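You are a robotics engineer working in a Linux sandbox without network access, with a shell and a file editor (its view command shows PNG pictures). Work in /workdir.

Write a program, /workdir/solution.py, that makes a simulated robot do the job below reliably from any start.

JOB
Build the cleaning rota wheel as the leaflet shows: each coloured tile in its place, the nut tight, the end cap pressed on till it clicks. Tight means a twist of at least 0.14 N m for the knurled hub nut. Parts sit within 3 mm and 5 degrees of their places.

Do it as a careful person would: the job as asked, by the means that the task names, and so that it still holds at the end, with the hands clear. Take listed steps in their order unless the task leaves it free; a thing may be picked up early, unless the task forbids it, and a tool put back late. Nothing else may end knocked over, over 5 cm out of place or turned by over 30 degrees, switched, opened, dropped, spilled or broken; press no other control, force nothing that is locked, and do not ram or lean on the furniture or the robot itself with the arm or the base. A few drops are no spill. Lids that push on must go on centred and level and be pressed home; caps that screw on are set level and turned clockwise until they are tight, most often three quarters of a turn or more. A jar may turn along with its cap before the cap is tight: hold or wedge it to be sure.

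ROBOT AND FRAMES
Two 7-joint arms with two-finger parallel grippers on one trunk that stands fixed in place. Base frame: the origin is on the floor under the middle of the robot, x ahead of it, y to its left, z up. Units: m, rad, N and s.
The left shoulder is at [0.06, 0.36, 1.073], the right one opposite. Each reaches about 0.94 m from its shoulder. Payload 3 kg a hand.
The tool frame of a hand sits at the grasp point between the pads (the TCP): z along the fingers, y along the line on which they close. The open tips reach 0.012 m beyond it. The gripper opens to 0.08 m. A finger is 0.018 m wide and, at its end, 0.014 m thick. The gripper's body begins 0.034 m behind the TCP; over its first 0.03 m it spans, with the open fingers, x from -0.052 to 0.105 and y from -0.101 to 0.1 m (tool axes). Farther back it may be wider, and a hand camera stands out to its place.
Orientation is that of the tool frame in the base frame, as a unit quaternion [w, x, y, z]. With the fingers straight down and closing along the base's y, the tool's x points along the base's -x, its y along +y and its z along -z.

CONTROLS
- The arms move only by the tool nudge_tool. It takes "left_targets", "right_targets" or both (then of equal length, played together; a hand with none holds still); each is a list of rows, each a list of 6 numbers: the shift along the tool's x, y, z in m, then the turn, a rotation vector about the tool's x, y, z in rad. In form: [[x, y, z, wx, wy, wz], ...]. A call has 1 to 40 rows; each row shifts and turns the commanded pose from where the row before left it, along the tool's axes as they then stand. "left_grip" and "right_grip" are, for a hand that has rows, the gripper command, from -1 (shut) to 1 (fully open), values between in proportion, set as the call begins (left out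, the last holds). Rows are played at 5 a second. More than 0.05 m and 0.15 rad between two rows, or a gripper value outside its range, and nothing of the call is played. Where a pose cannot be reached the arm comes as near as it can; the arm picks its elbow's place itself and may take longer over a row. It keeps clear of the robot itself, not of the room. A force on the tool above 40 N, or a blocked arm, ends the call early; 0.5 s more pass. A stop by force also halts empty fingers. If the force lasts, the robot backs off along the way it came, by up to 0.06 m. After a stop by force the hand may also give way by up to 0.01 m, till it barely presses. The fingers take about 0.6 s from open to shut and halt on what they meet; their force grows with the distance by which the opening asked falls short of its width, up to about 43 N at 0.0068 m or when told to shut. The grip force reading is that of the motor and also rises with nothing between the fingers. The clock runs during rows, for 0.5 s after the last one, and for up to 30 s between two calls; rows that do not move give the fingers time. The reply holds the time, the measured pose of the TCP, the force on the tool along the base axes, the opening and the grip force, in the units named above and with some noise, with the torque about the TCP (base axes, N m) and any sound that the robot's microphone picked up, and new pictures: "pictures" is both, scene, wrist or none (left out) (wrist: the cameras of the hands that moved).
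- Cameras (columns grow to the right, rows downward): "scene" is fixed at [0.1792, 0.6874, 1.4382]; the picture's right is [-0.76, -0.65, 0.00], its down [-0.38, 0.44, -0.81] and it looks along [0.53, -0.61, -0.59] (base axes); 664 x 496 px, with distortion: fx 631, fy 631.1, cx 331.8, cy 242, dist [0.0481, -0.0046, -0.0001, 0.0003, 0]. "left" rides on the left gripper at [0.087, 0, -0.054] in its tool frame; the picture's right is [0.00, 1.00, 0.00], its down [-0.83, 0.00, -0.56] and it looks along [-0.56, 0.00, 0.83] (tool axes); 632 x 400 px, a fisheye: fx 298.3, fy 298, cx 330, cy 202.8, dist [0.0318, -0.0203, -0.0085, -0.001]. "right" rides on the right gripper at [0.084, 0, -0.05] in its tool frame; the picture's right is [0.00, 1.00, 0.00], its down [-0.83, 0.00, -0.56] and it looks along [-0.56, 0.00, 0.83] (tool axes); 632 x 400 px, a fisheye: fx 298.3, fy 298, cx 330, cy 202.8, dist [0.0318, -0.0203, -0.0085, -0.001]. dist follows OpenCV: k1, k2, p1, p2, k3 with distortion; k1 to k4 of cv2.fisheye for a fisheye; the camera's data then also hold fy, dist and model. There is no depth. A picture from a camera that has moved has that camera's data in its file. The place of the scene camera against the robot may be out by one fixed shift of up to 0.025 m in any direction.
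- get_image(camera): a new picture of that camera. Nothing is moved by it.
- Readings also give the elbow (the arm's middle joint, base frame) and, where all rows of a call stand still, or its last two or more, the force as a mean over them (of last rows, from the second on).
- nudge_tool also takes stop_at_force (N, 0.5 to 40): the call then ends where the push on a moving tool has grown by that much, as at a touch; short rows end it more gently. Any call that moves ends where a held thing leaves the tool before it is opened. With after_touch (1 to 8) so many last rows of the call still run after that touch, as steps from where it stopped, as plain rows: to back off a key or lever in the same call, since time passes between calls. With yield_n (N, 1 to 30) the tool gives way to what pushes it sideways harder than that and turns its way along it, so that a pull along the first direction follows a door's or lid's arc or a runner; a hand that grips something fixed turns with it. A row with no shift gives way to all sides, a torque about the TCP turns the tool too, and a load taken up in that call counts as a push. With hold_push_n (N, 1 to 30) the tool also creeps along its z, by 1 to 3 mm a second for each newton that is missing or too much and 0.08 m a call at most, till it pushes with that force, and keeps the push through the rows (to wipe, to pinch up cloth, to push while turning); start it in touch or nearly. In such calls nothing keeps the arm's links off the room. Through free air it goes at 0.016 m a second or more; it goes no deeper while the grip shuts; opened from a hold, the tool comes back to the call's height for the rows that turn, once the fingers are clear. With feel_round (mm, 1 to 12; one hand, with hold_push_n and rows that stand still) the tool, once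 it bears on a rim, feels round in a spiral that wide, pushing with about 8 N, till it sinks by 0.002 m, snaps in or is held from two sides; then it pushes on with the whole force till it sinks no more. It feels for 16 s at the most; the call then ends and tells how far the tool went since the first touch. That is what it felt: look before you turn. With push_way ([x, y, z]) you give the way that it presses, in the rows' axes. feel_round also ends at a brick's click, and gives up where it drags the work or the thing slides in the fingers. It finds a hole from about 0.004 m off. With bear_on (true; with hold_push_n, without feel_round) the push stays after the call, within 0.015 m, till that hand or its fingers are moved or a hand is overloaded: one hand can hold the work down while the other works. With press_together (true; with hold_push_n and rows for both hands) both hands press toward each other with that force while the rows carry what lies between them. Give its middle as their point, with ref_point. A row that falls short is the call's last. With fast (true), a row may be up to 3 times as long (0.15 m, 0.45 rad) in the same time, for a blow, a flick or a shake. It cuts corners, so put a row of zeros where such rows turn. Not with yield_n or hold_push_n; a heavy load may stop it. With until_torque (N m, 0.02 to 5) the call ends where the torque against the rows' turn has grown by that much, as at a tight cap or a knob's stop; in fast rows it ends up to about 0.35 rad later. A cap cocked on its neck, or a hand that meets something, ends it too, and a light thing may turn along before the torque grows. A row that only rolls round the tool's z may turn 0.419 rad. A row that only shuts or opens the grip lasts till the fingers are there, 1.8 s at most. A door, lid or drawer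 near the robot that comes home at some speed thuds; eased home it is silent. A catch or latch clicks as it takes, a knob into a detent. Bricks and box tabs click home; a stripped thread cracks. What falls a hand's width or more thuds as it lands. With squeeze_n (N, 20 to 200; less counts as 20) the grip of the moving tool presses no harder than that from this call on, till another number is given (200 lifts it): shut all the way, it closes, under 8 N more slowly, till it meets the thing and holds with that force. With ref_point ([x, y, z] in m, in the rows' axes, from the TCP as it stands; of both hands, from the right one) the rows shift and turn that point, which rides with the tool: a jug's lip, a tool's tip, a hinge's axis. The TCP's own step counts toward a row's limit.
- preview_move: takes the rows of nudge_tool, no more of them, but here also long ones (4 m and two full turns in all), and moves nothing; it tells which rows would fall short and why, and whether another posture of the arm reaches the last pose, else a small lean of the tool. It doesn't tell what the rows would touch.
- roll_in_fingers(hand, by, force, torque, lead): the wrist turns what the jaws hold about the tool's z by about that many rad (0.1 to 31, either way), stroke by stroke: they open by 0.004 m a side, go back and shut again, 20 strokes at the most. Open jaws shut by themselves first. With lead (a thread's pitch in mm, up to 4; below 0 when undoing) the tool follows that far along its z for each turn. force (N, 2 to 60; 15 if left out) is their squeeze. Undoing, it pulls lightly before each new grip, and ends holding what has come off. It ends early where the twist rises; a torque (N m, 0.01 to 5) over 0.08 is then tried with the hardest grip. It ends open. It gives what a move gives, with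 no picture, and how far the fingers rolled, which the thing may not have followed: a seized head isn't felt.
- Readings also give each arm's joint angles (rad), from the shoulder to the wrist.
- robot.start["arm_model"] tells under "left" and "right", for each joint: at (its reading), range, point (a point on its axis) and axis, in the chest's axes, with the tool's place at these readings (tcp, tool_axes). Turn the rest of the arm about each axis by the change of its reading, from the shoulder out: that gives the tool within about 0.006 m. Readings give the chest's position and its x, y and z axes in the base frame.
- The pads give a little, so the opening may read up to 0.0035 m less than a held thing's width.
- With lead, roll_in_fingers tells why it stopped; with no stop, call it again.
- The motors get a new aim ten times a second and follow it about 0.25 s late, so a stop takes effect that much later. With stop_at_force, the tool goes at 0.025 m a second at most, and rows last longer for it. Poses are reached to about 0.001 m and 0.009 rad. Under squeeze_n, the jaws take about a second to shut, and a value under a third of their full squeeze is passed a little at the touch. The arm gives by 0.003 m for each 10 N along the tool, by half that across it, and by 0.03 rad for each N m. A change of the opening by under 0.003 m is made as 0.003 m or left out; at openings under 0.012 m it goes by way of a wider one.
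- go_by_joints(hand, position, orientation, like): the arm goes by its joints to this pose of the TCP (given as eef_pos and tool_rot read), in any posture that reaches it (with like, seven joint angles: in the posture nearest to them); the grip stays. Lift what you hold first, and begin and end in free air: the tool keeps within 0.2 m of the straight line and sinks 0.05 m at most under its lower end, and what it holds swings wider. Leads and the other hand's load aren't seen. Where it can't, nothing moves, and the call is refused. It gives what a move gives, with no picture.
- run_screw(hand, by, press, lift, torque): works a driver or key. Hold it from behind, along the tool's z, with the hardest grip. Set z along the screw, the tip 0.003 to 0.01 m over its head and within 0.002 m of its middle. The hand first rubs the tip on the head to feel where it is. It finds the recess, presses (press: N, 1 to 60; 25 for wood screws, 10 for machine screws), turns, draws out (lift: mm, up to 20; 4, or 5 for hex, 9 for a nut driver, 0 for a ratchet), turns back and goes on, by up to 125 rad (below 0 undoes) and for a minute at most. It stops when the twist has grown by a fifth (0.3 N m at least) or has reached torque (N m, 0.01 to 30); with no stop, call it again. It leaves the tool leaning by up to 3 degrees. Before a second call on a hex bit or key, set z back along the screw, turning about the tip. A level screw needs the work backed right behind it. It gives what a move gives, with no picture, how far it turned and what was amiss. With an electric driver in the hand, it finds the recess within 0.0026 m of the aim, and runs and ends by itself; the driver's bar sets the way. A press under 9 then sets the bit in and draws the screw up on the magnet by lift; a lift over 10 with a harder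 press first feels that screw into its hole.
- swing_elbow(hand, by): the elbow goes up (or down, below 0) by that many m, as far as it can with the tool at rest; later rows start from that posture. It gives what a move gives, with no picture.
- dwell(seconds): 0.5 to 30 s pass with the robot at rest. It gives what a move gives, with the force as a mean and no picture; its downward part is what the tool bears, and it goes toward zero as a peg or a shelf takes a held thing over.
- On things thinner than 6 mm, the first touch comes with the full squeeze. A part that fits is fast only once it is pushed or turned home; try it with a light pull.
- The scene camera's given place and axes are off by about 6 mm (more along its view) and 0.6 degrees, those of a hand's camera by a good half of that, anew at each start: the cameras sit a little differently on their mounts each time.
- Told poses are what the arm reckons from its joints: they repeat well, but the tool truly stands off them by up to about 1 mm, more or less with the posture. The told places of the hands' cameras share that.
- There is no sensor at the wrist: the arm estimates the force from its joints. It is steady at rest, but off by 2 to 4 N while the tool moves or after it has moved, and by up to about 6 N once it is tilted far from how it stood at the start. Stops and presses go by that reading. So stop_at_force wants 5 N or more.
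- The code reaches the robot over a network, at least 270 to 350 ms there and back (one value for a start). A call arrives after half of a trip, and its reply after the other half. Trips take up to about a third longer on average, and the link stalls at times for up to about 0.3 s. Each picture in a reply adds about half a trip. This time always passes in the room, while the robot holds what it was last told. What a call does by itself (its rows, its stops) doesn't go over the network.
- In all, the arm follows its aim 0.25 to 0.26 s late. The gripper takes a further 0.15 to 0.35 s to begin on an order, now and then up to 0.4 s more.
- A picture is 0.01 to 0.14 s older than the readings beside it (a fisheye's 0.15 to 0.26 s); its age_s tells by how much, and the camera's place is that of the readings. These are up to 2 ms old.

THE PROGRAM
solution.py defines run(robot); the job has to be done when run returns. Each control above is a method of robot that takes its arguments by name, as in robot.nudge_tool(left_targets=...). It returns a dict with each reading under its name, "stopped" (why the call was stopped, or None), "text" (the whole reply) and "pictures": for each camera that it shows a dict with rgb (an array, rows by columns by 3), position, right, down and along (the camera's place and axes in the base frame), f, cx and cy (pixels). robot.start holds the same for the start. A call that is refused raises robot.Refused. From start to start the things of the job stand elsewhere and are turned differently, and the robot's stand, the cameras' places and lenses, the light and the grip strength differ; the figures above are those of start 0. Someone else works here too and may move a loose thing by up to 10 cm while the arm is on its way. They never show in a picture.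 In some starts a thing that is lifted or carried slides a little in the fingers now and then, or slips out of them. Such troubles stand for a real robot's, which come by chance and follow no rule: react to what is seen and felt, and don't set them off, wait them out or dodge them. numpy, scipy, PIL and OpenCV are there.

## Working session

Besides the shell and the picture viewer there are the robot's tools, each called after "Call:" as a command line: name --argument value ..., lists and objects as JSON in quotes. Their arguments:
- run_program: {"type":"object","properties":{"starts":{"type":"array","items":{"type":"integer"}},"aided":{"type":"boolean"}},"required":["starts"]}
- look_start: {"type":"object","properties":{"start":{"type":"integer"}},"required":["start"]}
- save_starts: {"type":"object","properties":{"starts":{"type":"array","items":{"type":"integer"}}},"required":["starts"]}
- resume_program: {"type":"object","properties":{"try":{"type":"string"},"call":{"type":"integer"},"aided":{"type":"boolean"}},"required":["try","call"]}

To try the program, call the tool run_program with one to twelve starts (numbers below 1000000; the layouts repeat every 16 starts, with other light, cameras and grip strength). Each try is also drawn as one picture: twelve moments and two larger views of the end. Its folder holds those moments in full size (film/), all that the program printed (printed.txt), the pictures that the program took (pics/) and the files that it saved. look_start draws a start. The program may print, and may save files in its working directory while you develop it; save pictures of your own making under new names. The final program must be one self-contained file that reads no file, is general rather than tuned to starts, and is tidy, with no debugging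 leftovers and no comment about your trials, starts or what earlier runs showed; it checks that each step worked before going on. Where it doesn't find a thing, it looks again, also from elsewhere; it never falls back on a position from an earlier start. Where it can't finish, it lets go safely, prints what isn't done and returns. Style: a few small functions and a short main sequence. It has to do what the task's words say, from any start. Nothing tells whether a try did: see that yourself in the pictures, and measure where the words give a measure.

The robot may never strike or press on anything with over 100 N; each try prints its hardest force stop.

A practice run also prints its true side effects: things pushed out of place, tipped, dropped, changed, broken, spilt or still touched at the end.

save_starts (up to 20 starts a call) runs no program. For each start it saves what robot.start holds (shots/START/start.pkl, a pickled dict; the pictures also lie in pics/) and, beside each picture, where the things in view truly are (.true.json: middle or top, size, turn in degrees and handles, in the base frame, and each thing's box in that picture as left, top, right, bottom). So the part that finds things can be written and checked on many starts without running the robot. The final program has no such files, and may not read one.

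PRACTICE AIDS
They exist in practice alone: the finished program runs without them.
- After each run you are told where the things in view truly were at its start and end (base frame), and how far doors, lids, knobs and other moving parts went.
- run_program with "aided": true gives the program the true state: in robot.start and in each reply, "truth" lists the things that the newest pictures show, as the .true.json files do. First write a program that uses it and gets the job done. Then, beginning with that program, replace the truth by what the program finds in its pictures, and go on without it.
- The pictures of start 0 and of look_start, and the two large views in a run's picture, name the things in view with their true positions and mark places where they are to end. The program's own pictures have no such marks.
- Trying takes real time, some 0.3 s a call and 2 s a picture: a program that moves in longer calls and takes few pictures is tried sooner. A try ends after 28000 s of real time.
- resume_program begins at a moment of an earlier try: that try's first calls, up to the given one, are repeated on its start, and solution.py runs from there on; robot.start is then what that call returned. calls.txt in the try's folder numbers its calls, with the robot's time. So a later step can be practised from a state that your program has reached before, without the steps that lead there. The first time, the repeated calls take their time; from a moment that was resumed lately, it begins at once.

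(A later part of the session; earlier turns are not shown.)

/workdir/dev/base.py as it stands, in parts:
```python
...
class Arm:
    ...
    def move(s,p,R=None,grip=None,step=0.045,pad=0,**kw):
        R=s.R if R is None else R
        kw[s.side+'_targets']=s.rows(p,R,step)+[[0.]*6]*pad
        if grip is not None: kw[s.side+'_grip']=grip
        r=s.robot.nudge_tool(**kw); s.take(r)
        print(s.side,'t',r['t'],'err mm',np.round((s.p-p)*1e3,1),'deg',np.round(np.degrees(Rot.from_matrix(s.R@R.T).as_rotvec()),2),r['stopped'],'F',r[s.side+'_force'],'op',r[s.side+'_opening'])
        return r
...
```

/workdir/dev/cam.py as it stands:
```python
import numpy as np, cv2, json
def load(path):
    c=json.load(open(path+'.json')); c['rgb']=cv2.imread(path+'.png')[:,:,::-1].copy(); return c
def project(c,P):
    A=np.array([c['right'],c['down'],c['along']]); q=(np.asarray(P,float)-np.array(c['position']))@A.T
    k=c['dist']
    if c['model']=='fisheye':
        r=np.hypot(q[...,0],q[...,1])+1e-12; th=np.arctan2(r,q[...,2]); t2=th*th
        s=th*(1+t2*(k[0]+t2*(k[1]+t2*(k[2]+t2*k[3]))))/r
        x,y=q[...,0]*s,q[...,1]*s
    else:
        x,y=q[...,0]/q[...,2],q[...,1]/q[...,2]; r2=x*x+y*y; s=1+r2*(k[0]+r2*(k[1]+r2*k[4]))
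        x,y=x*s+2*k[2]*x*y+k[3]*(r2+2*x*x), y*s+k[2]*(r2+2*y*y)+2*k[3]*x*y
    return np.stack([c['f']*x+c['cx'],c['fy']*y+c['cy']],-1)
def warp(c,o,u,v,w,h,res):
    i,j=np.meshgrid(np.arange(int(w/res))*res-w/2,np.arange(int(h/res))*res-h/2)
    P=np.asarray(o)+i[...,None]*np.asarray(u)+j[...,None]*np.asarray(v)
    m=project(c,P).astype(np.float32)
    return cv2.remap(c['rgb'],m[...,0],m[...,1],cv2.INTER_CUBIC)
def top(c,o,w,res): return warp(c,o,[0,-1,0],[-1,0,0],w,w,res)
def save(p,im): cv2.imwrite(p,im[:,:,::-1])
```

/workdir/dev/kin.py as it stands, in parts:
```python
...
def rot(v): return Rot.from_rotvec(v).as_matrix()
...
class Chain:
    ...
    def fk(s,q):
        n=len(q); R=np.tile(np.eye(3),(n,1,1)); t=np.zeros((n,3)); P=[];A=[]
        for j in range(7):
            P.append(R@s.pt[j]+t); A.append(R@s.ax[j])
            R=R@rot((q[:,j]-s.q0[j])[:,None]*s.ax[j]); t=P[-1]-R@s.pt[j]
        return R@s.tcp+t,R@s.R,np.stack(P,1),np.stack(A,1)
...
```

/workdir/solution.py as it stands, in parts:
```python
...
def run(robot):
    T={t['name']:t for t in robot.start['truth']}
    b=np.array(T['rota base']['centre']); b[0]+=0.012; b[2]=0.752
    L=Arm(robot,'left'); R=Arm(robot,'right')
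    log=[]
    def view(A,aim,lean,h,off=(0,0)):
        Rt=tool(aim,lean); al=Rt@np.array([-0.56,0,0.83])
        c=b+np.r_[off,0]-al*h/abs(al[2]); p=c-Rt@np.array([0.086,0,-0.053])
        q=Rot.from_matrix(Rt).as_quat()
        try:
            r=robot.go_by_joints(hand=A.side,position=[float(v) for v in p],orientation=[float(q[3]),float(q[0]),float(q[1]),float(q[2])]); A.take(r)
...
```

View /workdir/pics/a.png

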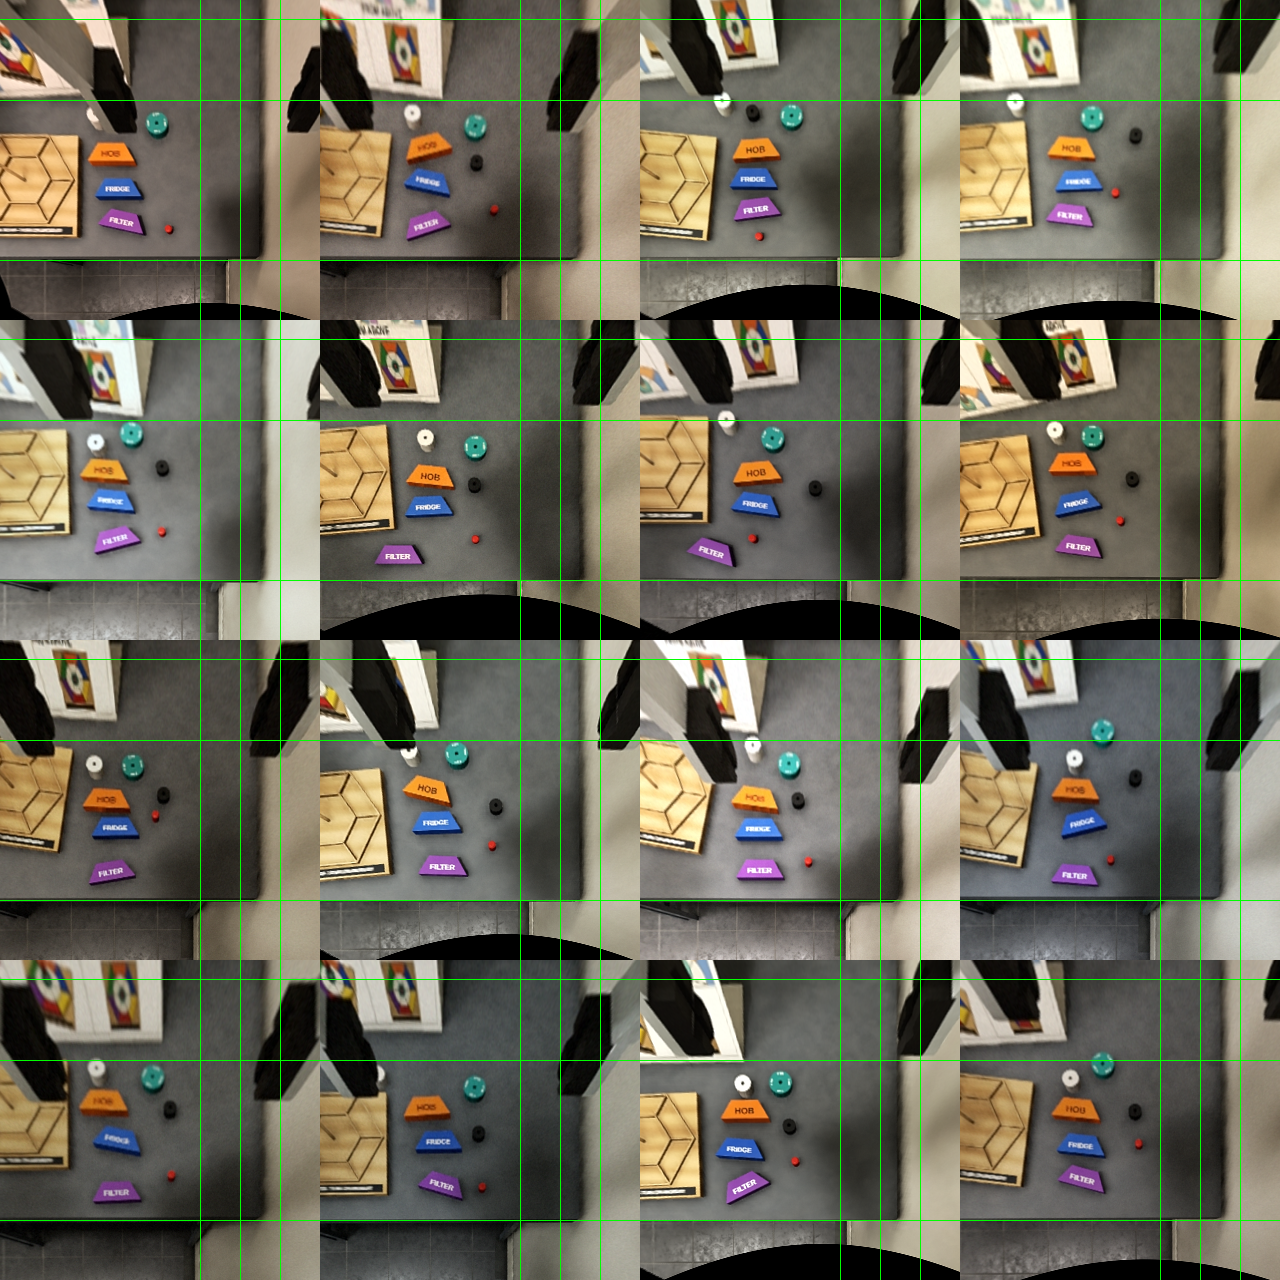

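```bash
cd /workdir; python3 -c "
import sys,glob,pickle; sys.path.insert(0,'dev')
from cam import *
log=pickle.load(open('runs/005_start12/views.pkl','rb'))
ims=[r['pictures'][s]['rgb'] for s,r in log]
print(len(ims))
save('pics/a.png',np.vstack([np.hstack([ims[0],ims[3]]),np.hstack([ims[5],ims[11]])]))
c=log[1][1]['pictures']['left']
save('pics/b.png',top(c,[0.75,0.05,0.752],0.3,0.0003))
"
```

```text
13
```

View /workdir/pics/a.png

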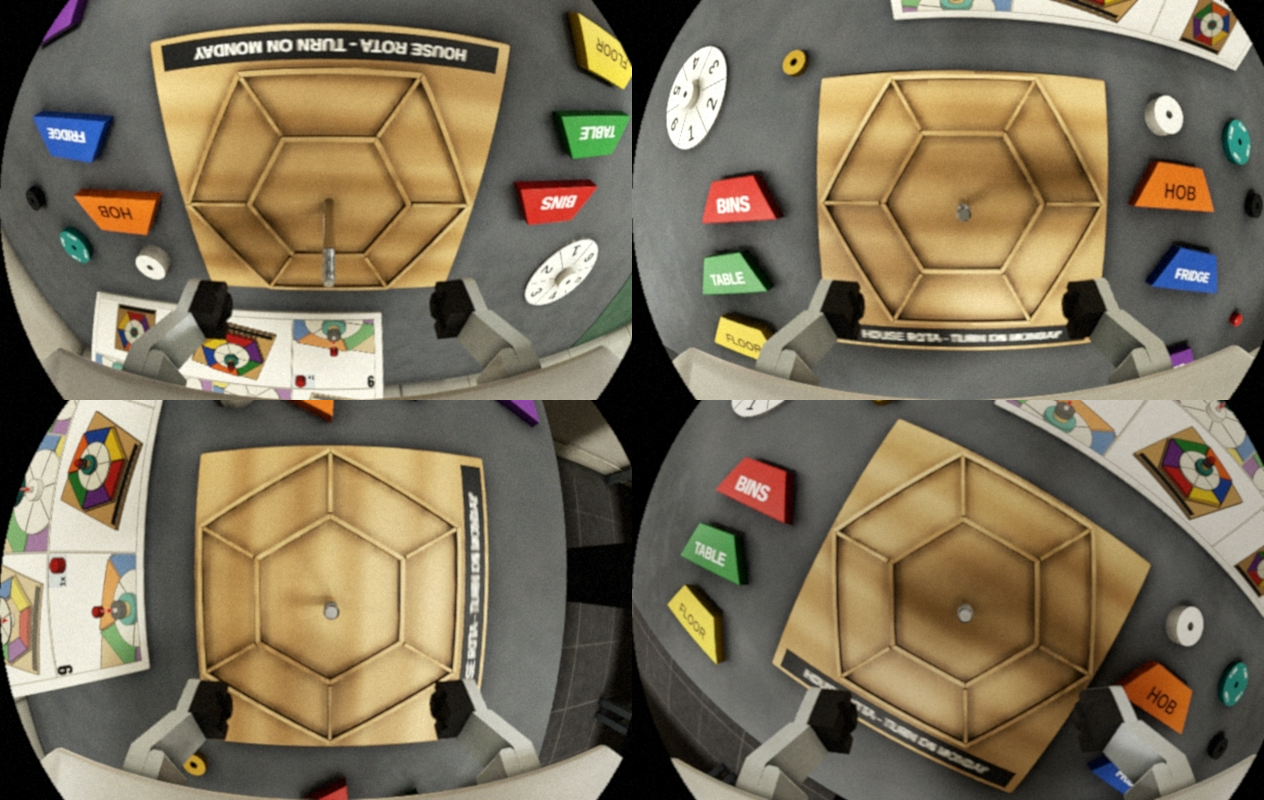

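View /workdir/pics/b.png

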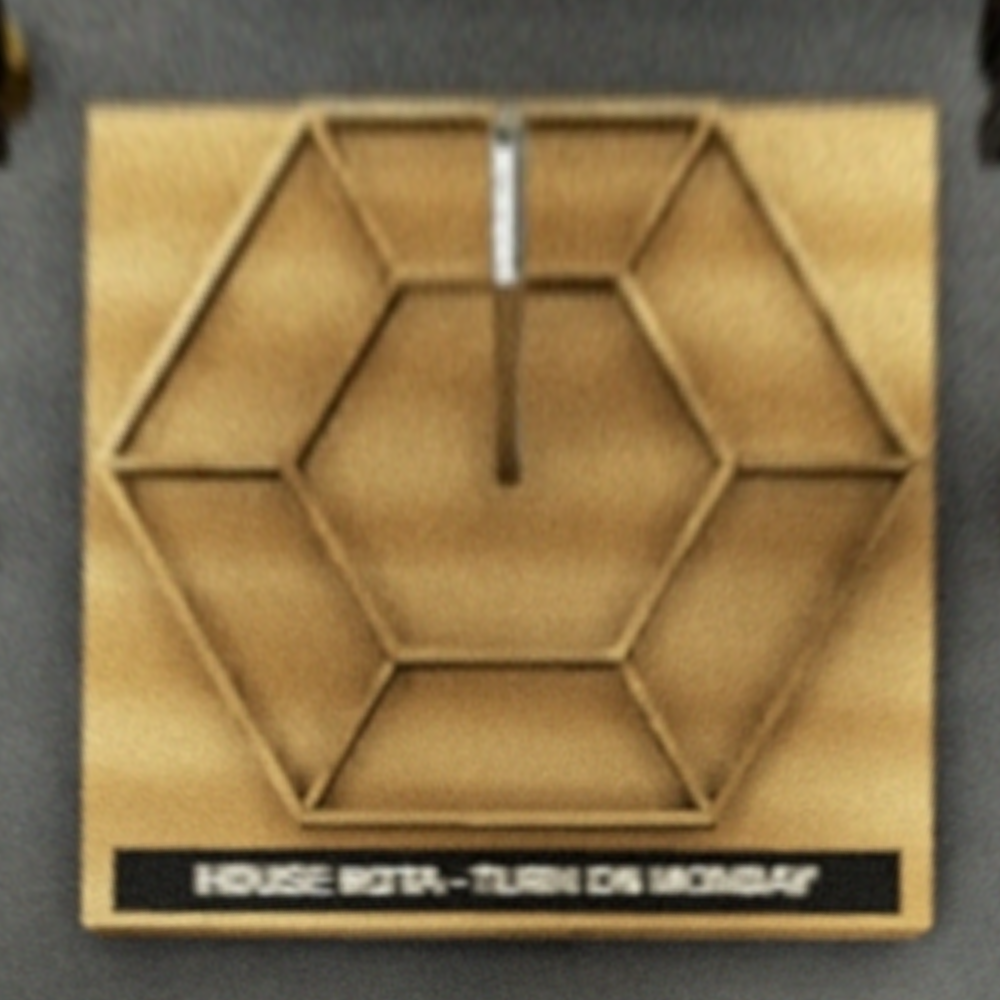

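```bash
cd /workdir; cat > dev/fitbase.py <<'EOF'
import sys,pickle,glob; sys.path.insert(0,'dev')
from cam import *
from scipy.spatial.transform import Rotation as Rot
from scipy.optimize import least_squares
np.set_printoptions(precision=2,suppress=True,linewidth=200)
def pose(v):
    T=np.eye(4); T[:3,:3]=Rot.from_rotvec(v[3:]).as_matrix(); T[:3,3]=v[:3]; return T
def camT(c):
    T=np.eye(4); T[:3,:3]=Rot.from_matrix(np.array([c['right'],c['down'],c['along']]).T).as_matrix(); T[:3,3]=c['position']; return T
def proj(c,q):
    k=c['dist']; r=np.hypot(q[...,0],q[...,1])+1e-12; th=np.arctan2(r,q[...,2]); t2=th*th
    s=th*(1+t2*(k[0]+t2*(k[1]+t2*(k[2]+t2*k[3]))))/r
    return np.stack([c['f']*q[...,0]*s+c['cx'],c['fy']*q[...,1]*s+c['cy']],-1)
ap=lambda T,p:p@T[:3,:3].T+T[:3,3]
names='t xf xb hw lf lb lw h i0 i1 o0 o1 sw hs'.split()
g0=np.array([12,-140,111,130,-134,-115,120,16,56,60,107,111,1.3,16])*1e-3
def model(g):
    t,xf,xb,hw,lf,lb,lw,h,i0,i1,o0,o1,sw,hs=g
    P=[];O=[];G=[]
    def line(a,b,out,n,grp):
        s=np.linspace(0.08,0.92,n)[:,None]; P.append(np.array(a)*(1-s)+np.array(b)*s); O.append(np.tile(out,(n,1))); G.extend([grp]*n)
    line([xf,-hw,t],[xf,hw,t],[-1,0,0],30,0); line([xb,-hw,t],[xb,-.07,t],[1,0,0],8,1); line([xb,hw,t],[xb,.07,t],[1,0,0],8,1)
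    for s in(-1,1):
        line([xf,s*hw,t],[xb,s*hw,t],[0,s,0],30,2); line([lf,s*lw,t],[lb,s*lw,t],[0,-s,0],4,3)
    line([lf,-lw,t],[lf,lw,t],[1,0,0],30,4); line([lb,-lw,t],[lb,lw,t],[-1,0,0],30,5)
    for k in range(6):
        a=k*np.pi/3; u=np.array([np.cos(a),np.sin(a),0]); v=np.array([-u[1],u[0],0]); z=np.array([0,0,1.])
        for r,s,n,grp in((i0,-1,8,6),(i1,1,8,7),(o0,-1,14,8),(o1,1,14,9)):
            line(r*u-r*.54*v+h*z,r*u+r*.54*v+h*z,s*u,n,grp)
        a+=np.pi/6; u=np.array([np.cos(a),np.sin(a),0]); v=np.array([-u[1],u[0],0])
        for s in(-1,1): line(.074*u+s*sw*v+hs*z,.119*u+s*sw*v+hs*z,s*v,7,10)
    return np.vstack(P),np.vstack(O).astype(float),np.array(G)
def measure(c,T,P,O,reach):
    q=ap(T,P); uv=proj(c,q); tn=proj(c,ap(T,P+1e-4*np.cross([0,0,1],O)))-uv; tn/=np.linalg.norm(tn,axis=1)[:,None]
    n=tn[:,::-1]*[1,-1]; n*=np.sign(np.sum(n*(proj(c,ap(T,P+1e-4*O))-uv),1))[:,None]
    s=np.arange(-reach-1,reach+1.01,0.5)
    im=c['rgb'].astype(np.float32)@np.array([.6,.4,0],np.float32)
    pr=0
    for d in(-2,-1,0,1,2):
        m=(uv[:,None]+s[None,:,None]*n[:,None]+d*tn[:,None]).astype(np.float32)
        pr=pr+cv2.remap(im,m[...,0],m[...,1],cv2.INTER_CUBIC)/5
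    g=pr[:,:-2]-pr[:,2:]; s=s[1:-1]
    i=np.argmax(g*np.exp(-.5*(s/reach)**2),1).clip(1,len(s)-2); r=np.arange(len(P))
    a,b,cc=g[r,i-1],g[r,i],g[r,i+1]
    off=s[i]+0.25*(a-cc)/np.minimum(a-2*b+cc,-1e-6)
    ok=(b>=a)&(b>=cc)&(b>8)&(uv[:,0]>8)&(uv[:,0]<624)&(uv[:,1]>6)&(uv[:,1]<345)&(np.hypot(uv[:,0]-c['cx'],uv[:,1]-c['cy'])<305)
    ok&=~((uv[:,1]>270)&(np.abs(np.abs(uv[:,0]-325)-160)<70))
    return uv+off[:,None]*n,n,ok
def solve(views,base0,g0,freeg=True):
    sides=sorted({s for s,c in views}); ns=len(sides); nv=len(views)
    x=np.r_[base0,np.zeros(6*ns),np.zeros(6*nv),g0,0]
    def parts(x):
        B=pose(np.r_[x[:3],0,0,x[3]]); g=x[-len(g0)-1:-1]
        Ts=[np.linalg.inv(camT(c)@pose(x[4+6*sides.index(s):][:6])@pose(x[4+6*ns+6*i:][:6]))@B for i,(s,c) in enumerate(views)]
        return Ts,g
    for it,reach in enumerate((10,10,7,5,3,2,2,2)):
        Ts,g=parts(x); P,O,G=model(g)
        M=[measure(c,T,P,O,reach) for (s,c),T in zip(views,Ts)]
        if it<3: M=[(m,n,ok&(G<6)) for m,n,ok in M]
        def res(x,split=False):
            Ts,g=parts(x); P,O,G=model(g)
            r=[(np.sum((proj(c,ap(T,P))-m)*n,1)+x[-1])[ok] for (s,c),T,(m,n,ok) in zip(views,Ts,M)]
            if split: return r
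            r=np.concatenate(r)/(reach*0.15); r=np.sign(r)*np.sqrt(np.log1p(r*r))
            return np.r_[r*0.5,x[4:4+6*ns]/np.tile([.003]*3+[.006]*3,ns),x[4+6*ns:4+6*ns+6*nv]/np.tile([.0005]*3+[.0012]*3,nv),(g-g0)/(0.002 if it>1 and freeg else 1e-5),x[-1]/0.3]
        x=least_squares(res,x,x_scale=np.r_[np.ones(len(x)-1)*1e-3,0.3],max_nfev=6).x
    r=res(x,True)
    print('base',x[:3]*1e3,np.degrees(x[3]),'bias',x[-1])
    for i,s in enumerate(sides): print(s,x[4+6*i:][:3]*1e3,np.degrees(x[7+6*i:][:3]))
    for i in range(nv):
        v=x[4+6*ns+6*i:][:6]; print(' view',i,v[:3]*1e3,np.degrees(v[3:]),len(r[i]),'%.2f'%(1.48*np.median(np.abs(r[i]))))
    Ts,g=parts(x); print(dict(zip(names,np.round(g*1e3,2).tolist())))
    return Ts,g,x
if __name__=='__main__':
    log=pickle.load(open(sys.argv[1],'rb'))
    views=[(s,r['pictures'][s]) for s,r in log]
    b=[t for t in log[0][1]['truth'] if t['name']=='rota base'][0]; psi=np.radians(b['yaw']+90)
    Ts,g,x=solve(views,np.r_[b['centre'][0]+.0145*np.cos(psi),b['centre'][1]+.0145*np.sin(psi),.74,psi],g0)
    pickle.dump((views,Ts,g),open('dev/fit.pkl','wb'))
EOF
time python3 dev/fitbase.py runs/005_start12/views.pkl
cat dev/base.py > solution.py; cat >> solution.py <<'EOF'
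def tool(aim, lean=0.):
    return Rot.from_euler('z',np.radians(aim)).as_matrix()@Rot.from_euler('y',-np.radians(lean)).as_matrix()@np.diag([1.,-1,-1])
def run(robot):
    T={t['name']:t for t in robot.start['truth']}
    b=np.array(T['rota base']['centre']); b[0]+=0.012; b[2]=0.752
    L=Arm(robot,'left'); R=Arm(robot,'right')
    log=[]
    def view(A,aim,lean,p):
        Rt=tool(aim,lean); p=b+p
        A.move(A.p,Rot.from_rotvec(Rot.from_matrix(Rt@A.R.T).as_rotvec()/2).as_matrix()@A.R) if 0 else None
        r=A.move(p,Rt,pad=3,pictures='wrist'); print(aim,lean,r[A.side+'_joint angles'])
        log.append((A.side,r))
    for aim,lean,p in [(-90,0,(0,0,.15)),(-90,30,(0,0,.11)),(-135,0,(0.04,0.04,.11)),(180,0,(0.0,0,.11)),(180,0,(-0.04,0,.125)),(180,0,(0.07,0,.11)),(135,0,(0.03,-0.03,.11)),(90,0,(0,-0.04,.11)),(90,15,(0,0,.11)),(45,10,(-0.02,-0.02,.11)),(0,0,(-0.04,0,.11)),(0,30,(0,0,.11)),(0,40,(-0.03,0,.11)),(-30,40,(0.02,0.0,.11)),(-30,30,(0.02,0.09,.11)),(0,30,(0.05,-0.06,.11))]:
        view(L,aim,lean,np.array(p))
    pickle.dump(log,open('views.pkl','wb'))
EOF
```

```text
base [758.44  50.05 743.36] -0.14011145480448917 bias 0.29949766564278485
left [-0.74  0.2  -7.58] [-0.22  0.42  0.06]
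right [-0.53  0.62  3.27] [ 0.3  -0.05  0.39]
 view 0 [ 0.16  0.19 -0.06] [-0.03  0.03  0.  ] 398 0.24
 view 1 [0.3  0.38 0.16] [-0.01  0.05  0.01] 382 0.23
 view 2 [ 0.3  -0.15  0.08] [0.04 0.03 0.  ] 402 0.22
 view 3 [-0.12 -0.24 -0.15] [ 0.04 -0.02  0.03] 351 0.22
 view 4 [-0.03 -0.43 -0.29] [ 0.03 -0.02 -0.01] 353 0.17
 view 5 [-0.43  0.02 -0.01] [-0.02 -0.04 -0.02] 379 0.21
 view 6 [-0.29 -0.06  0.08] [-0.06 -0.01  0.01] 399 0.20
 view 7 [ 0.08  0.3  -0.02] [-0.01  0.   -0.02] 356 0.21
 view 8 [-0.21 -0.42 -0.33] [ 0.02  0.   -0.03] 387 0.24
 view 9 [ 0.42 -0.4  -0.27] [0.02 0.04 0.02] 416 0.24
 view 10 [-0.45  0.25 -0.03] [ 0.02 -0.03 -0.  ] 370 0.23
 view 11 [-0.12  0.51  0.46] [-0.01 -0.02 -0.01] 347 0.20
 view 12 [0.35 0.08 0.27] [-0.02  0.    0.03] 290 0.19
{'t': 11.44, 'xf': -137.52, 'xb': 113.15, 'hw': 129.31, 'lf': -134.03, 'lb': -114.03, 'lw': 120.3, 'h': 16.24, 'i0': 55.96, 'i1': 59.1, 'o0': 104.97, 'o1': 108.15, 'sw': 1.15, 'hs': 16.32}
real	0m18.278s
user	0m24.741s
sys	0m0.283s
```

Call:
run_program --starts '[0]' --aided true

```text
start 0: the program ran to its end; ended at 42 s after 16 calls; force stops 0; side effects: none; picture: runs/006_start0/film.png
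truly, at the start (base frame, m): rota base middle [0.681, 0.038, 0.79], turned -91.0 degrees; red chore tile middle [0.756, 0.269, 0.748], turned -89.0 degrees; yellow chore tile middle [0.597, 0.328, 0.748], turned -118.0 degrees; blue chore tile middle [0.674, -0.193, 0.748], turned -90.0 degrees; orange chore tile middle [0.762, -0.176, 0.748], turned -90.0 degrees; green chore tile middle [0.687, 0.269, 0.748], turned -91.0 degrees; purple chore tile middle [0.593, -0.204, 0.748], turned -102.0 degrees; spacer bush middle [0.853, -0.138, 0.749], turned -113.0 degrees; room number wheel middle [0.884, 0.345, 0.749], turned -83.0 degrees; week disc middle [0.837, -0.287, 0.746], turned -86.0 degrees; brass collar middle [0.862, 0.217, 0.745], turned -108.0 degrees; knurled hub nut middle [0.839, -0.212, 0.748], turned -88.0 degrees; end cap middle [0.572, -0.318, 0.748], turned -55.0 degrees
truly, at the end (base frame, m): rota base middle [0.681, 0.038, 0.79], turned -91.0 degrees; red chore tile middle [0.756, 0.269, 0.748], turned -89.0 degrees; yellow chore tile middle [0.597, 0.328, 0.748], turned -118.0 degrees; blue chore tile middle [0.674, -0.193, 0.748], turned -90.0 degrees; orange chore tile middle [0.762, -0.176, 0.748], turned -90.0 degrees; green chore tile middle [0.687, 0.269, 0.748], turned -91.0 degrees; purple chore tile middle [0.593, -0.204, 0.748], turned -102.0 degrees; spacer bush middle [0.853, -0.138, 0.749], turned -113.0 degrees; room number wheel middle [0.884, 0.345, 0.749], turned -83.0 degrees; week disc middle [0.837, -0.287, 0.746], turned -86.0 degrees; brass collar middle [0.862, 0.217, 0.745], turned -108.0 degrees; knurled hub nut middle [0.839, -0.212, 0.748], turned -88.0 degrees; end cap middle [0.572, -0.318, 0.748], turned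 -55.0 degrees; leaflet middle [1.015, -0.002, 0.873], turned -88.0 degrees
left t 3.7 err mm [-0.1  0.3  0.1] deg [ 0.24 -0.08 -0.08] None F [-2.8, -0.3, -0.6] op 0.08
-90 0 [0.527, 0.681, -0.07, 1.517, 0.047, 0.948, 2.014]
left t 6.2 err mm [-0.1 -0.2 -0.4] deg [-0.25 -0.02  0.26] None F [-2.5, 2.1, 1.3] op 0.08
-90 30 [0.175, 0.707, 0.267, 1.695, 0.557, 0.634, 1.504]
left t 9.3 err mm [ 0.5 -0.4 -0.2] deg [-0.19  0.17  0.03] None F [-3.1, -1.4, 0.0] op 0.08
-135 0 [0.358, 0.808, 0.051, 1.403, -0.042, 0.934, 1.204]
left t 12.2 err mm [-0.6  0.2 -0.1] deg [ 0.11 -0.23  0.11] None F [-1.8, -0.4, -1.8] op 0.08
180 0 [0.312, 0.747, 0.195, 1.527, -0.175, 0.881, 0.569]
left t 14.1 err mm [0.2 0.5 0.3] deg [ 0.    0.34 -0.34] None F [-2.1, 0.3, -2.4] op 0.08
180 0 [0.312, 0.625, 0.211, 1.698, -0.162, 0.84, 0.588]
left t 16.3 err mm [-0.  -0.1  0.2] deg [ 0.11 -0.23  0.23] None F [-1.5, -0.4, -0.5] op 0.08
180 0 [0.325, 0.986, 0.171, 1.093, -0.166, 1.072, 0.503]
left t 19.2 err mm [-0.6  0.5  0.4] deg [ 0.04  0.11 -0.03] None F [-0.2, 0.9, -1.7] op 0.08
135 0 [0.276, 0.906, 0.307, 1.267, -0.286, 1.014, -0.164]
left t 22.2 err mm [ 0.3 -0.3 -0.1] deg [ 0.16 -0.   -0.16] None F [-1.5, 1.5, -1.1] op 0.08
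90 0 [0.169, 0.873, 0.475, 1.391, -0.436, 0.986, -0.831]
left t 24.4 err mm [-0.2  0.3 -0.1] deg [-0.21 -0.16 -0.02] None F [-1.5, -2.5, -2.0] op 0.08
90 15 [0.26, 0.859, 0.367, 1.347, -0.546, 1.169, -0.778]
left t 27.3 err mm [ 0.1 -0.3 -0.8] deg [0.26 0.17 0.02] None F [-0.8, -1.1, -1.5] op 0.08
45 10 [0.131, 0.782, 0.506, 1.573, -0.667, 0.923, -1.428]
left t 30.1 err mm [-0.4 -0.1  0.9] deg [-0.23  0.23 -0.11] None F [0.4, -1.4, -1.5] op 0.08
0 0 [-0.113, 0.798, 0.726, 1.676, -0.634, 0.92, -2.283]
left t 32.6 err mm [ 0.4  0.  -0.9] deg [-0.14 -0.13  0.08] None F [-2.9, -0.2, -1.9] op 0.08
0 30 [0.079, 0.702, 0.421, 1.787, -1.227, 0.461, -1.726]
left t 34.8 err mm [-0.4 -0.2  0.4] deg [-0.22  0.12 -0.08] None F [-2.6, -1.7, -1.7] op 0.08
0 40 [0.204, 0.607, 0.284, 1.894, -1.625, 0.4, -1.269]
left t 37.3 err mm [-0.1  0.5 -0.2] deg [ 0.31 -0.14  0.27] None F [-3.6, 1.1, -0.6] op 0.08
-30 40 [0.061, 0.778, 0.297, 1.709, -1.508, 0.009, -1.957]
left t 39.4 err mm [ 0.7 -0.5  0.4] deg [-0.03 -0.14 -0.48] None F [-3.0, -1.2, -3.2] op 0.08
-30 30 [-0.337, 0.766, 0.625, 1.892, -1.093, 0.204, -2.594]
left t 41.9 err mm [-0.   0.3 -0.7] deg [0.02 0.2  0.36] None F [-3.1, 0.1, -2.2] op 0.08
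0 30 [0.202, 0.885, 0.408, 1.463, -1.07, 0.583, -1.89]
```

```bash
cd /workdir; sed -i 's/^g0=.*/g0=np.array([12,-138,114,130,-134,-114,120,16,56,59,105,108,1.2,16])*1e-3/; s/\.0145\*/.012*/g' dev/fitbase.py; time python3 dev/fitbase.py runs/006_start0/views.pkl; cat > dev/showfit.py <<'EOF'
import sys; sys.path.insert(0,'dev')
from fitbase import *
views,Ts,g=pickle.load(open('dev/fit.pkl','rb'))
out=[]
for i in (3,7):
    c=views[i][1]; T=Ts[i]; im=cv2.resize(c['rgb'],None,fx=2.4,fy=2.4,interpolation=cv2.INTER_CUBIC)
    P,O,G=model(g)
    for u in proj(c,ap(T,P)): cv2.circle(im,tuple(int(v*16) for v in (u+.5)*2.4-.5),16,(0,255,255),-1,cv2.LINE_AA,4)
    out.append(im[:750,180:1400])
save('pics/a.png',out[0])
out=[]
a=np.linspace(0,2*np.pi,12,endpoint=False)
for (s,c),T in zip(views,Ts):
    u0=np.round(proj(c,ap(T,np.array([0,0,.095])))).astype(int)
    im=cv2.resize(cv2.getRectSubPix(c['rgb'],(51,51),tuple(map(float,u0))),None,fx=4,fy=4,interpolation=cv2.INTER_CUBIC)
    for u in proj(c,ap(T,np.c_[.003*np.cos(a),.003*np.sin(a),a*0+.101])): cv2.circle(im,tuple(int(v*16) for v in (u-u0+25.5)*4-.5),16,(255,0,0),-1,cv2.LINE_AA,4)
    out.append(im)
save('pics/b.png',np.vstack([np.hstack(out[:6]),np.hstack(out[6:12])]))
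EOF
python3 dev/showfit.py
```

```text
base [692.96  38.48 742.06] -0.5723813850290513 bias -0.0169821893713909
left [ 2.63 -1.71 -0.79] [0.09 0.56 0.04]
 view 0 [-0.05 -0.11 -0.03] [-0.01  0.03 -0.03] 425 0.14
 view 1 [ 0.01  0.23 -0.06] [ 0.    0.01 -0.01] 291 0.15
 view 2 [-0.1  -0.18 -0.14] [-0.   -0.01  0.03] 305 0.12
 view 3 [-0.15  0.06  0.09] [ 0.01  0.02 -0.04] 353 0.11
 view 4 [ 0.07 -0.09 -0.18] [-0.01  0.01 -0.  ] 440 0.18
 view 5 [ 0.2   0.26 -0.12] [ 0.   -0.01 -0.  ] 264 0.15
 view 6 [ 0.01  0.05 -0.03] [-0.01 -0.03  0.02] 333 0.13
 view 7 [-0.06  0.02  0.12] [-0.02 -0.01 -0.01] 343 0.14
 view 8 [ 0.06  0.02 -0.15] [ 0.02 -0.01 -0.02] 369 0.12
 view 9 [-0.06 -0.04 -0.04] [-0.    0.    0.02] 396 0.15
 view 10 [-0.27 -0.03  0.18] [ 0.02 -0.01 -0.01] 362 0.16
 view 11 [ 0.09 -0.15 -0.09] [-0. -0.  0.] 266 0.17
 view 12 [ 0.06 -0.14  0.11] [ 0.01 -0.    0.01] 277 0.14
 view 13 [ 0.37 -0.04  0.2 ] [-0.    0.03  0.04] 187 0.12
 view 14 [0.09 0.15 0.04] [-0.    0.01 -0.  ] 336 0.13
 view 15 [-0.2  -0.06  0.07] [-0.   -0.02  0.01] 186 0.18
{'t': 11.07, 'xf': -137.72, 'xb': 113.65, 'hw': 129.63, 'lf': -134.65, 'lb': -114.52, 'lw': 120.62, 'h': 16.53, 'i0': 55.67, 'i1': 59.3, 'o0': 104.74, 'o1': 108.33, 'sw': 1.37, 'hs': 16.41}
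real	0m22.657s
user	0m29.743s
sys	0m0.285s
```

View /workdir/pics/a.png

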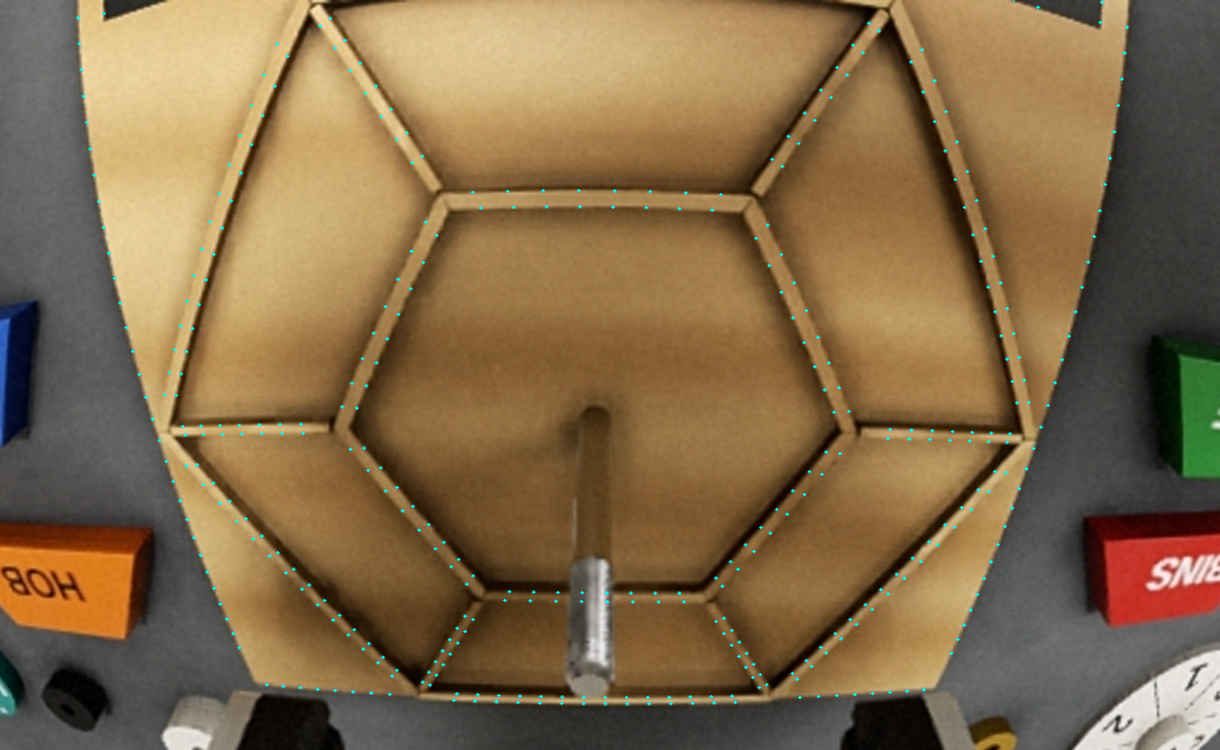

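View /workdir/pics/b.png

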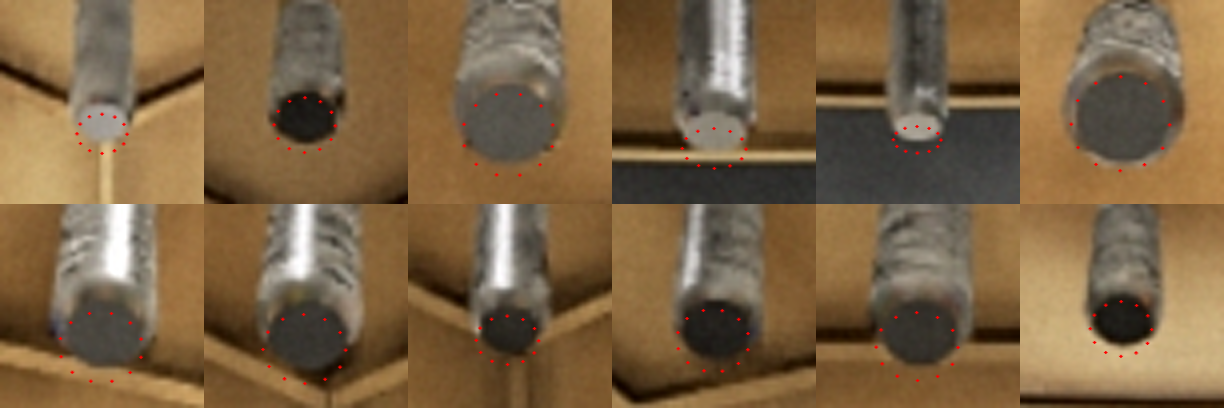

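```bash
cd /workdir; cat > dev/iktest.py <<'EOF'
import sys,pickle; sys.path.insert(0,'dev')
from kin import *
np.set_printoptions(precision=2,suppress=True,linewidth=200)
st=pickle.load(open('shots/0/start.pkl','rb')); ch=Chain(st,'left')
log=[st]+[r for s,r in pickle.load(open('runs/006_start0/views.pkl','rb'))]
qR=lambda q:Rot.from_quat([q[1],q[2],q[3],q[0]]).as_matrix()
for a,b in zip(log,log[1:]):
    q=np.array([a['left_joint angles']]); p0,p1=np.array(a['left_eef_pos']),np.array(b['left_eef_pos']); R0,R1=qR(a['left_tool_rot']),qR(b['left_tool_rot'])
    rv=Rot.from_matrix(R1@R0.T).as_rotvec()
    for s in np.r_[np.linspace(0,1,40),1,1]:
        p=p0+(p1-p0)*s; R=rot(rv*s)@R0
        pp,RR,P,A=ch.fk(q)
        e=np.c_[p-pp,0.3*Rot.from_matrix(R@RR.transpose(0,2,1)).as_rotvec()]
        J=np.concatenate([np.cross(A,pp[:,None]-P),0.3*A],2).transpose(0,2,1)
        q=q+(np.linalg.pinv(J)@e[...,None])[...,0]
    print(q[0],q[0]-b['left_joint angles'],(ch.fk(np.array([b['left_joint angles']]))[0][0]-p1)*1e3)
EOF
python3 dev/iktest.py
```

```text
[ 0.53  0.68 -0.07  1.52  0.05  0.95  2.01] [-0. -0.  0.  0. -0. -0.  0.] [-0.13  0.62 -0.45]
[0.17 0.71 0.27 1.69 0.55 0.63 1.51] [-0.    0.    0.   -0.   -0.01 -0.    0.01] [-0.6   0.06 -0.73]
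[ 0.35  0.81  0.06  1.4  -0.04  0.93  1.2 ] [-0.  0.  0. -0. -0. -0.  0.] [-0.32 -0.04  0.05]
[ 0.31  0.75  0.2   1.53 -0.18  0.88  0.57] [-0.    0.    0.   -0.   -0.01  0.    0.  ] [0.46 0.69 0.9 ]
[ 0.31  0.63  0.21  1.7  -0.16  0.84  0.59] [-0.  0.  0. -0. -0.  0.  0.] [ 0.2 -0.1  0.5]
[ 0.32  0.99  0.18  1.09 -0.17  1.07  0.51] [-0.  0.  0. -0. -0.  0.  0.] [-0.07  0.59 -0.23]
[ 0.27  0.91  0.31  1.26 -0.29  1.01 -0.16] [-0.01  0.    0.01 -0.   -0.01  0.    0.  ] [-0.55  0.17 -0.46]
[ 0.19  0.87  0.45  1.39 -0.41  0.98 -0.84] [ 0.02 -0.01 -0.03  0.    0.02 -0.01 -0.01] [-0.52 -0.01 -0.43]
[ 0.26  0.86  0.37  1.35 -0.55  1.17 -0.78] [-0.  0.  0.  0. -0. -0.  0.] [-0.4  -0.63 -0.17]
[ 0.12  0.78  0.51  1.57 -0.68  0.93 -1.42] [-0.01  0.    0.01 -0.   -0.01  0.    0.  ] [-0.5  -0.58 -0.1 ]
[-0.12  0.8   0.73  1.67 -0.64  0.92 -2.28] [-0.01  0.    0.01 -0.   -0.    0.    0.  ] [-0.96 -0.5  -0.31]
[ 0.09  0.7   0.4   1.79 -1.21  0.45 -1.73] [ 0.01 -0.   -0.02  0.    0.01 -0.01 -0.01] [-0.82 -0.8  -0.28]
[ 0.19  0.61  0.3   1.89 -1.63  0.41 -1.27] [-0.01  0.    0.01 -0.   -0.01  0.01  0.  ] [0.06 0.94 0.05]
[ 0.05  0.78  0.31  1.71 -1.51  0.02 -1.96] [-0.01  0.    0.01 -0.   -0.01  0.01 -0.  ] [ 0.04 -0.14  1.13]
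[-0.34  0.77  0.62  1.89 -1.09  0.2  -2.6 ] [ 0.    0.   -0.   -0.    0.   -0.   -0.01] [-0.2   1.06 -0.  ]
[ 0.19  0.89  0.42  1.46 -1.08  0.59 -1.88] [-0.01  0.    0.01 -0.   -0.01  0.01  0.01] [0.52 0.79 0.71]
```

```bash
cd /workdir; cat > dev/colours.py <<'EOF'
import sys; sys.path.insert(0,'dev')
from cam import *
from collections import defaultdict
np.set_printoptions(precision=2,suppress=True,linewidth=200)
S=defaultdict(list)
for i in range(16):
    T=json.load(open(f'shots/{i}/pics/000_scene.true.json'))['things']
    for cam in('left','right'):
        c=load(f'shots/{i}/pics/000_{cam}')
        im=top(c,[0.72,0.1 if cam=='left' else -0.3,0.74],0.4,0.002) if cam=='right' else warp(c,[0.72,0.1,0.74],[0,-1,0],[-1,0,0],0.9,0.4,0.002)
        px=im.reshape(-1,3).astype(float); px=px[px.max(1)>30]
        px=px[(px.max(1)-px.min(1))<0.3*px.max(1)]; grey=np.median(px,0)
        S['grey'].append(grey)
        for t in T:
            n=t['name'].split()[0]; p=np.array(t['centre']); p[2]=t['foot_top_z'][1] if n!='rota' else .752
            if n=='room': p[2]=.745
            uv=project(c,p)
            if not(30<uv[0]<600 and 15<uv[1]<260): continue
            r=dict(rota=.2,room=.08,week=.03,spacer=.022,brass=.016,knurled=.018,end=.01).get(n,.036)
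            q=top(c,p,r,r/20).astype(np.float32)/grey.astype(np.float32)
            h=cv2.cvtColor(q,cv2.COLOR_RGB2HSV).reshape(-1,3); h[:,0]=(h[:,0]+25)%360-25
            if n=='rota':
                h=h[h[:,1]>.2]; S['wood5'].append(np.percentile(h,5,axis=0)); S['wood95'].append(np.percentile(h,95,axis=0))
            S[n].append(np.median(h,0))
for k,v in S.items():
    v=np.array(v); print(f'{k:8s}',len(v),v.min(0),np.percentile(v,15,axis=0),np.median(v,0),np.percentile(v,85,axis=0),v.max(0))
EOF
python3 dev/colours.py
```

```text
grey     32 [63. 67. 63.] [86.2 85.  77. ] [100.5 100.   95.5] [115.35 115.35 114.1 ] [154. 147. 140.]
wood5    26 [30.99  0.26  0.91] [31.93  0.3   1.15] [32.97  0.35  1.32] [34.45  0.42  1.45] [36.72  0.44  1.61]
wood95   26 [35.58  0.54  1.64] [38.38  0.57  2.02] [41.75  0.62  2.37] [44.91  0.72  2.64] [47.16  0.78  2.97]
rota     26 [33.33  0.43  1.47] [35.29  0.44  1.73] [37.24  0.48  2.  ] [39.16  0.52  2.27] [41.44  0.54  2.51]
red      18 [2.97 0.34 1.64] [3.61 0.47 1.95] [4.   0.58 2.03] [4.5  0.64 2.29] [5.14 0.73 2.77]
yellow   17 [49.61  0.53  1.73] [51.13  0.67  1.99] [53.61  0.74  2.24] [58.6   0.75  2.4 ] [65.06  0.77  2.67]
blue     32 [216.48   0.55   1.62] [218.2    0.61   1.76] [220.76   0.67   2.02] [222.49   0.73   2.2 ] [223.45   0.74   2.49]
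orange   22 [25.02  0.78  1.64] [26.71  0.8   1.99] [29.53  0.84  2.31] [34.04  0.86  2.54] [36.54  0.87  2.62]
green    21 [120.     0.36   1.44] [122.18   0.4    1.52] [122.67   0.49   1.62] [124.33   0.54   1.92] [125.63   0.58   2.21]
purple   32 [278.09   0.43   1.49] [280.02   0.47   1.63] [282.49   0.52   1.8 ] [284.4    0.55   2.07] [285.61   0.57   2.24]
spacer   13 [15.21  0.02  1.81] [30.04  0.04  2.18] [47.05  0.05  2.45] [220.63   0.11   2.8 ] [240.     0.14   2.98]
room     8 [33.01  0.05  2.12] [45.83  0.05  2.2 ] [203.08   0.06   2.66] [230.91   0.08   2.93] [234.56   0.13   3.27]
week     13 [173.09   0.65   1.27] [173.56   0.66   1.4 ] [174.63   0.67   1.45] [176.05   0.69   1.54] [176.53   0.71   1.83]
brass    17 [35.35  0.05  1.32] [39.61  0.54  1.48] [41.13  0.69  1.64] [43.76  0.74  1.8 ] [46.68  0.78  2.01]
knurled  25 [30.79  0.08  0.21] [35.28  0.1   0.24] [43.08  0.13  0.27] [59.41  0.19  0.32] [87.22  0.32  0.35]
end      32 [2.66 0.18 0.75] [3.32 0.54 1.4 ] [3.67 0.74 1.68] [4.31 0.81 2.13] [8.18 0.85 2.47]
```

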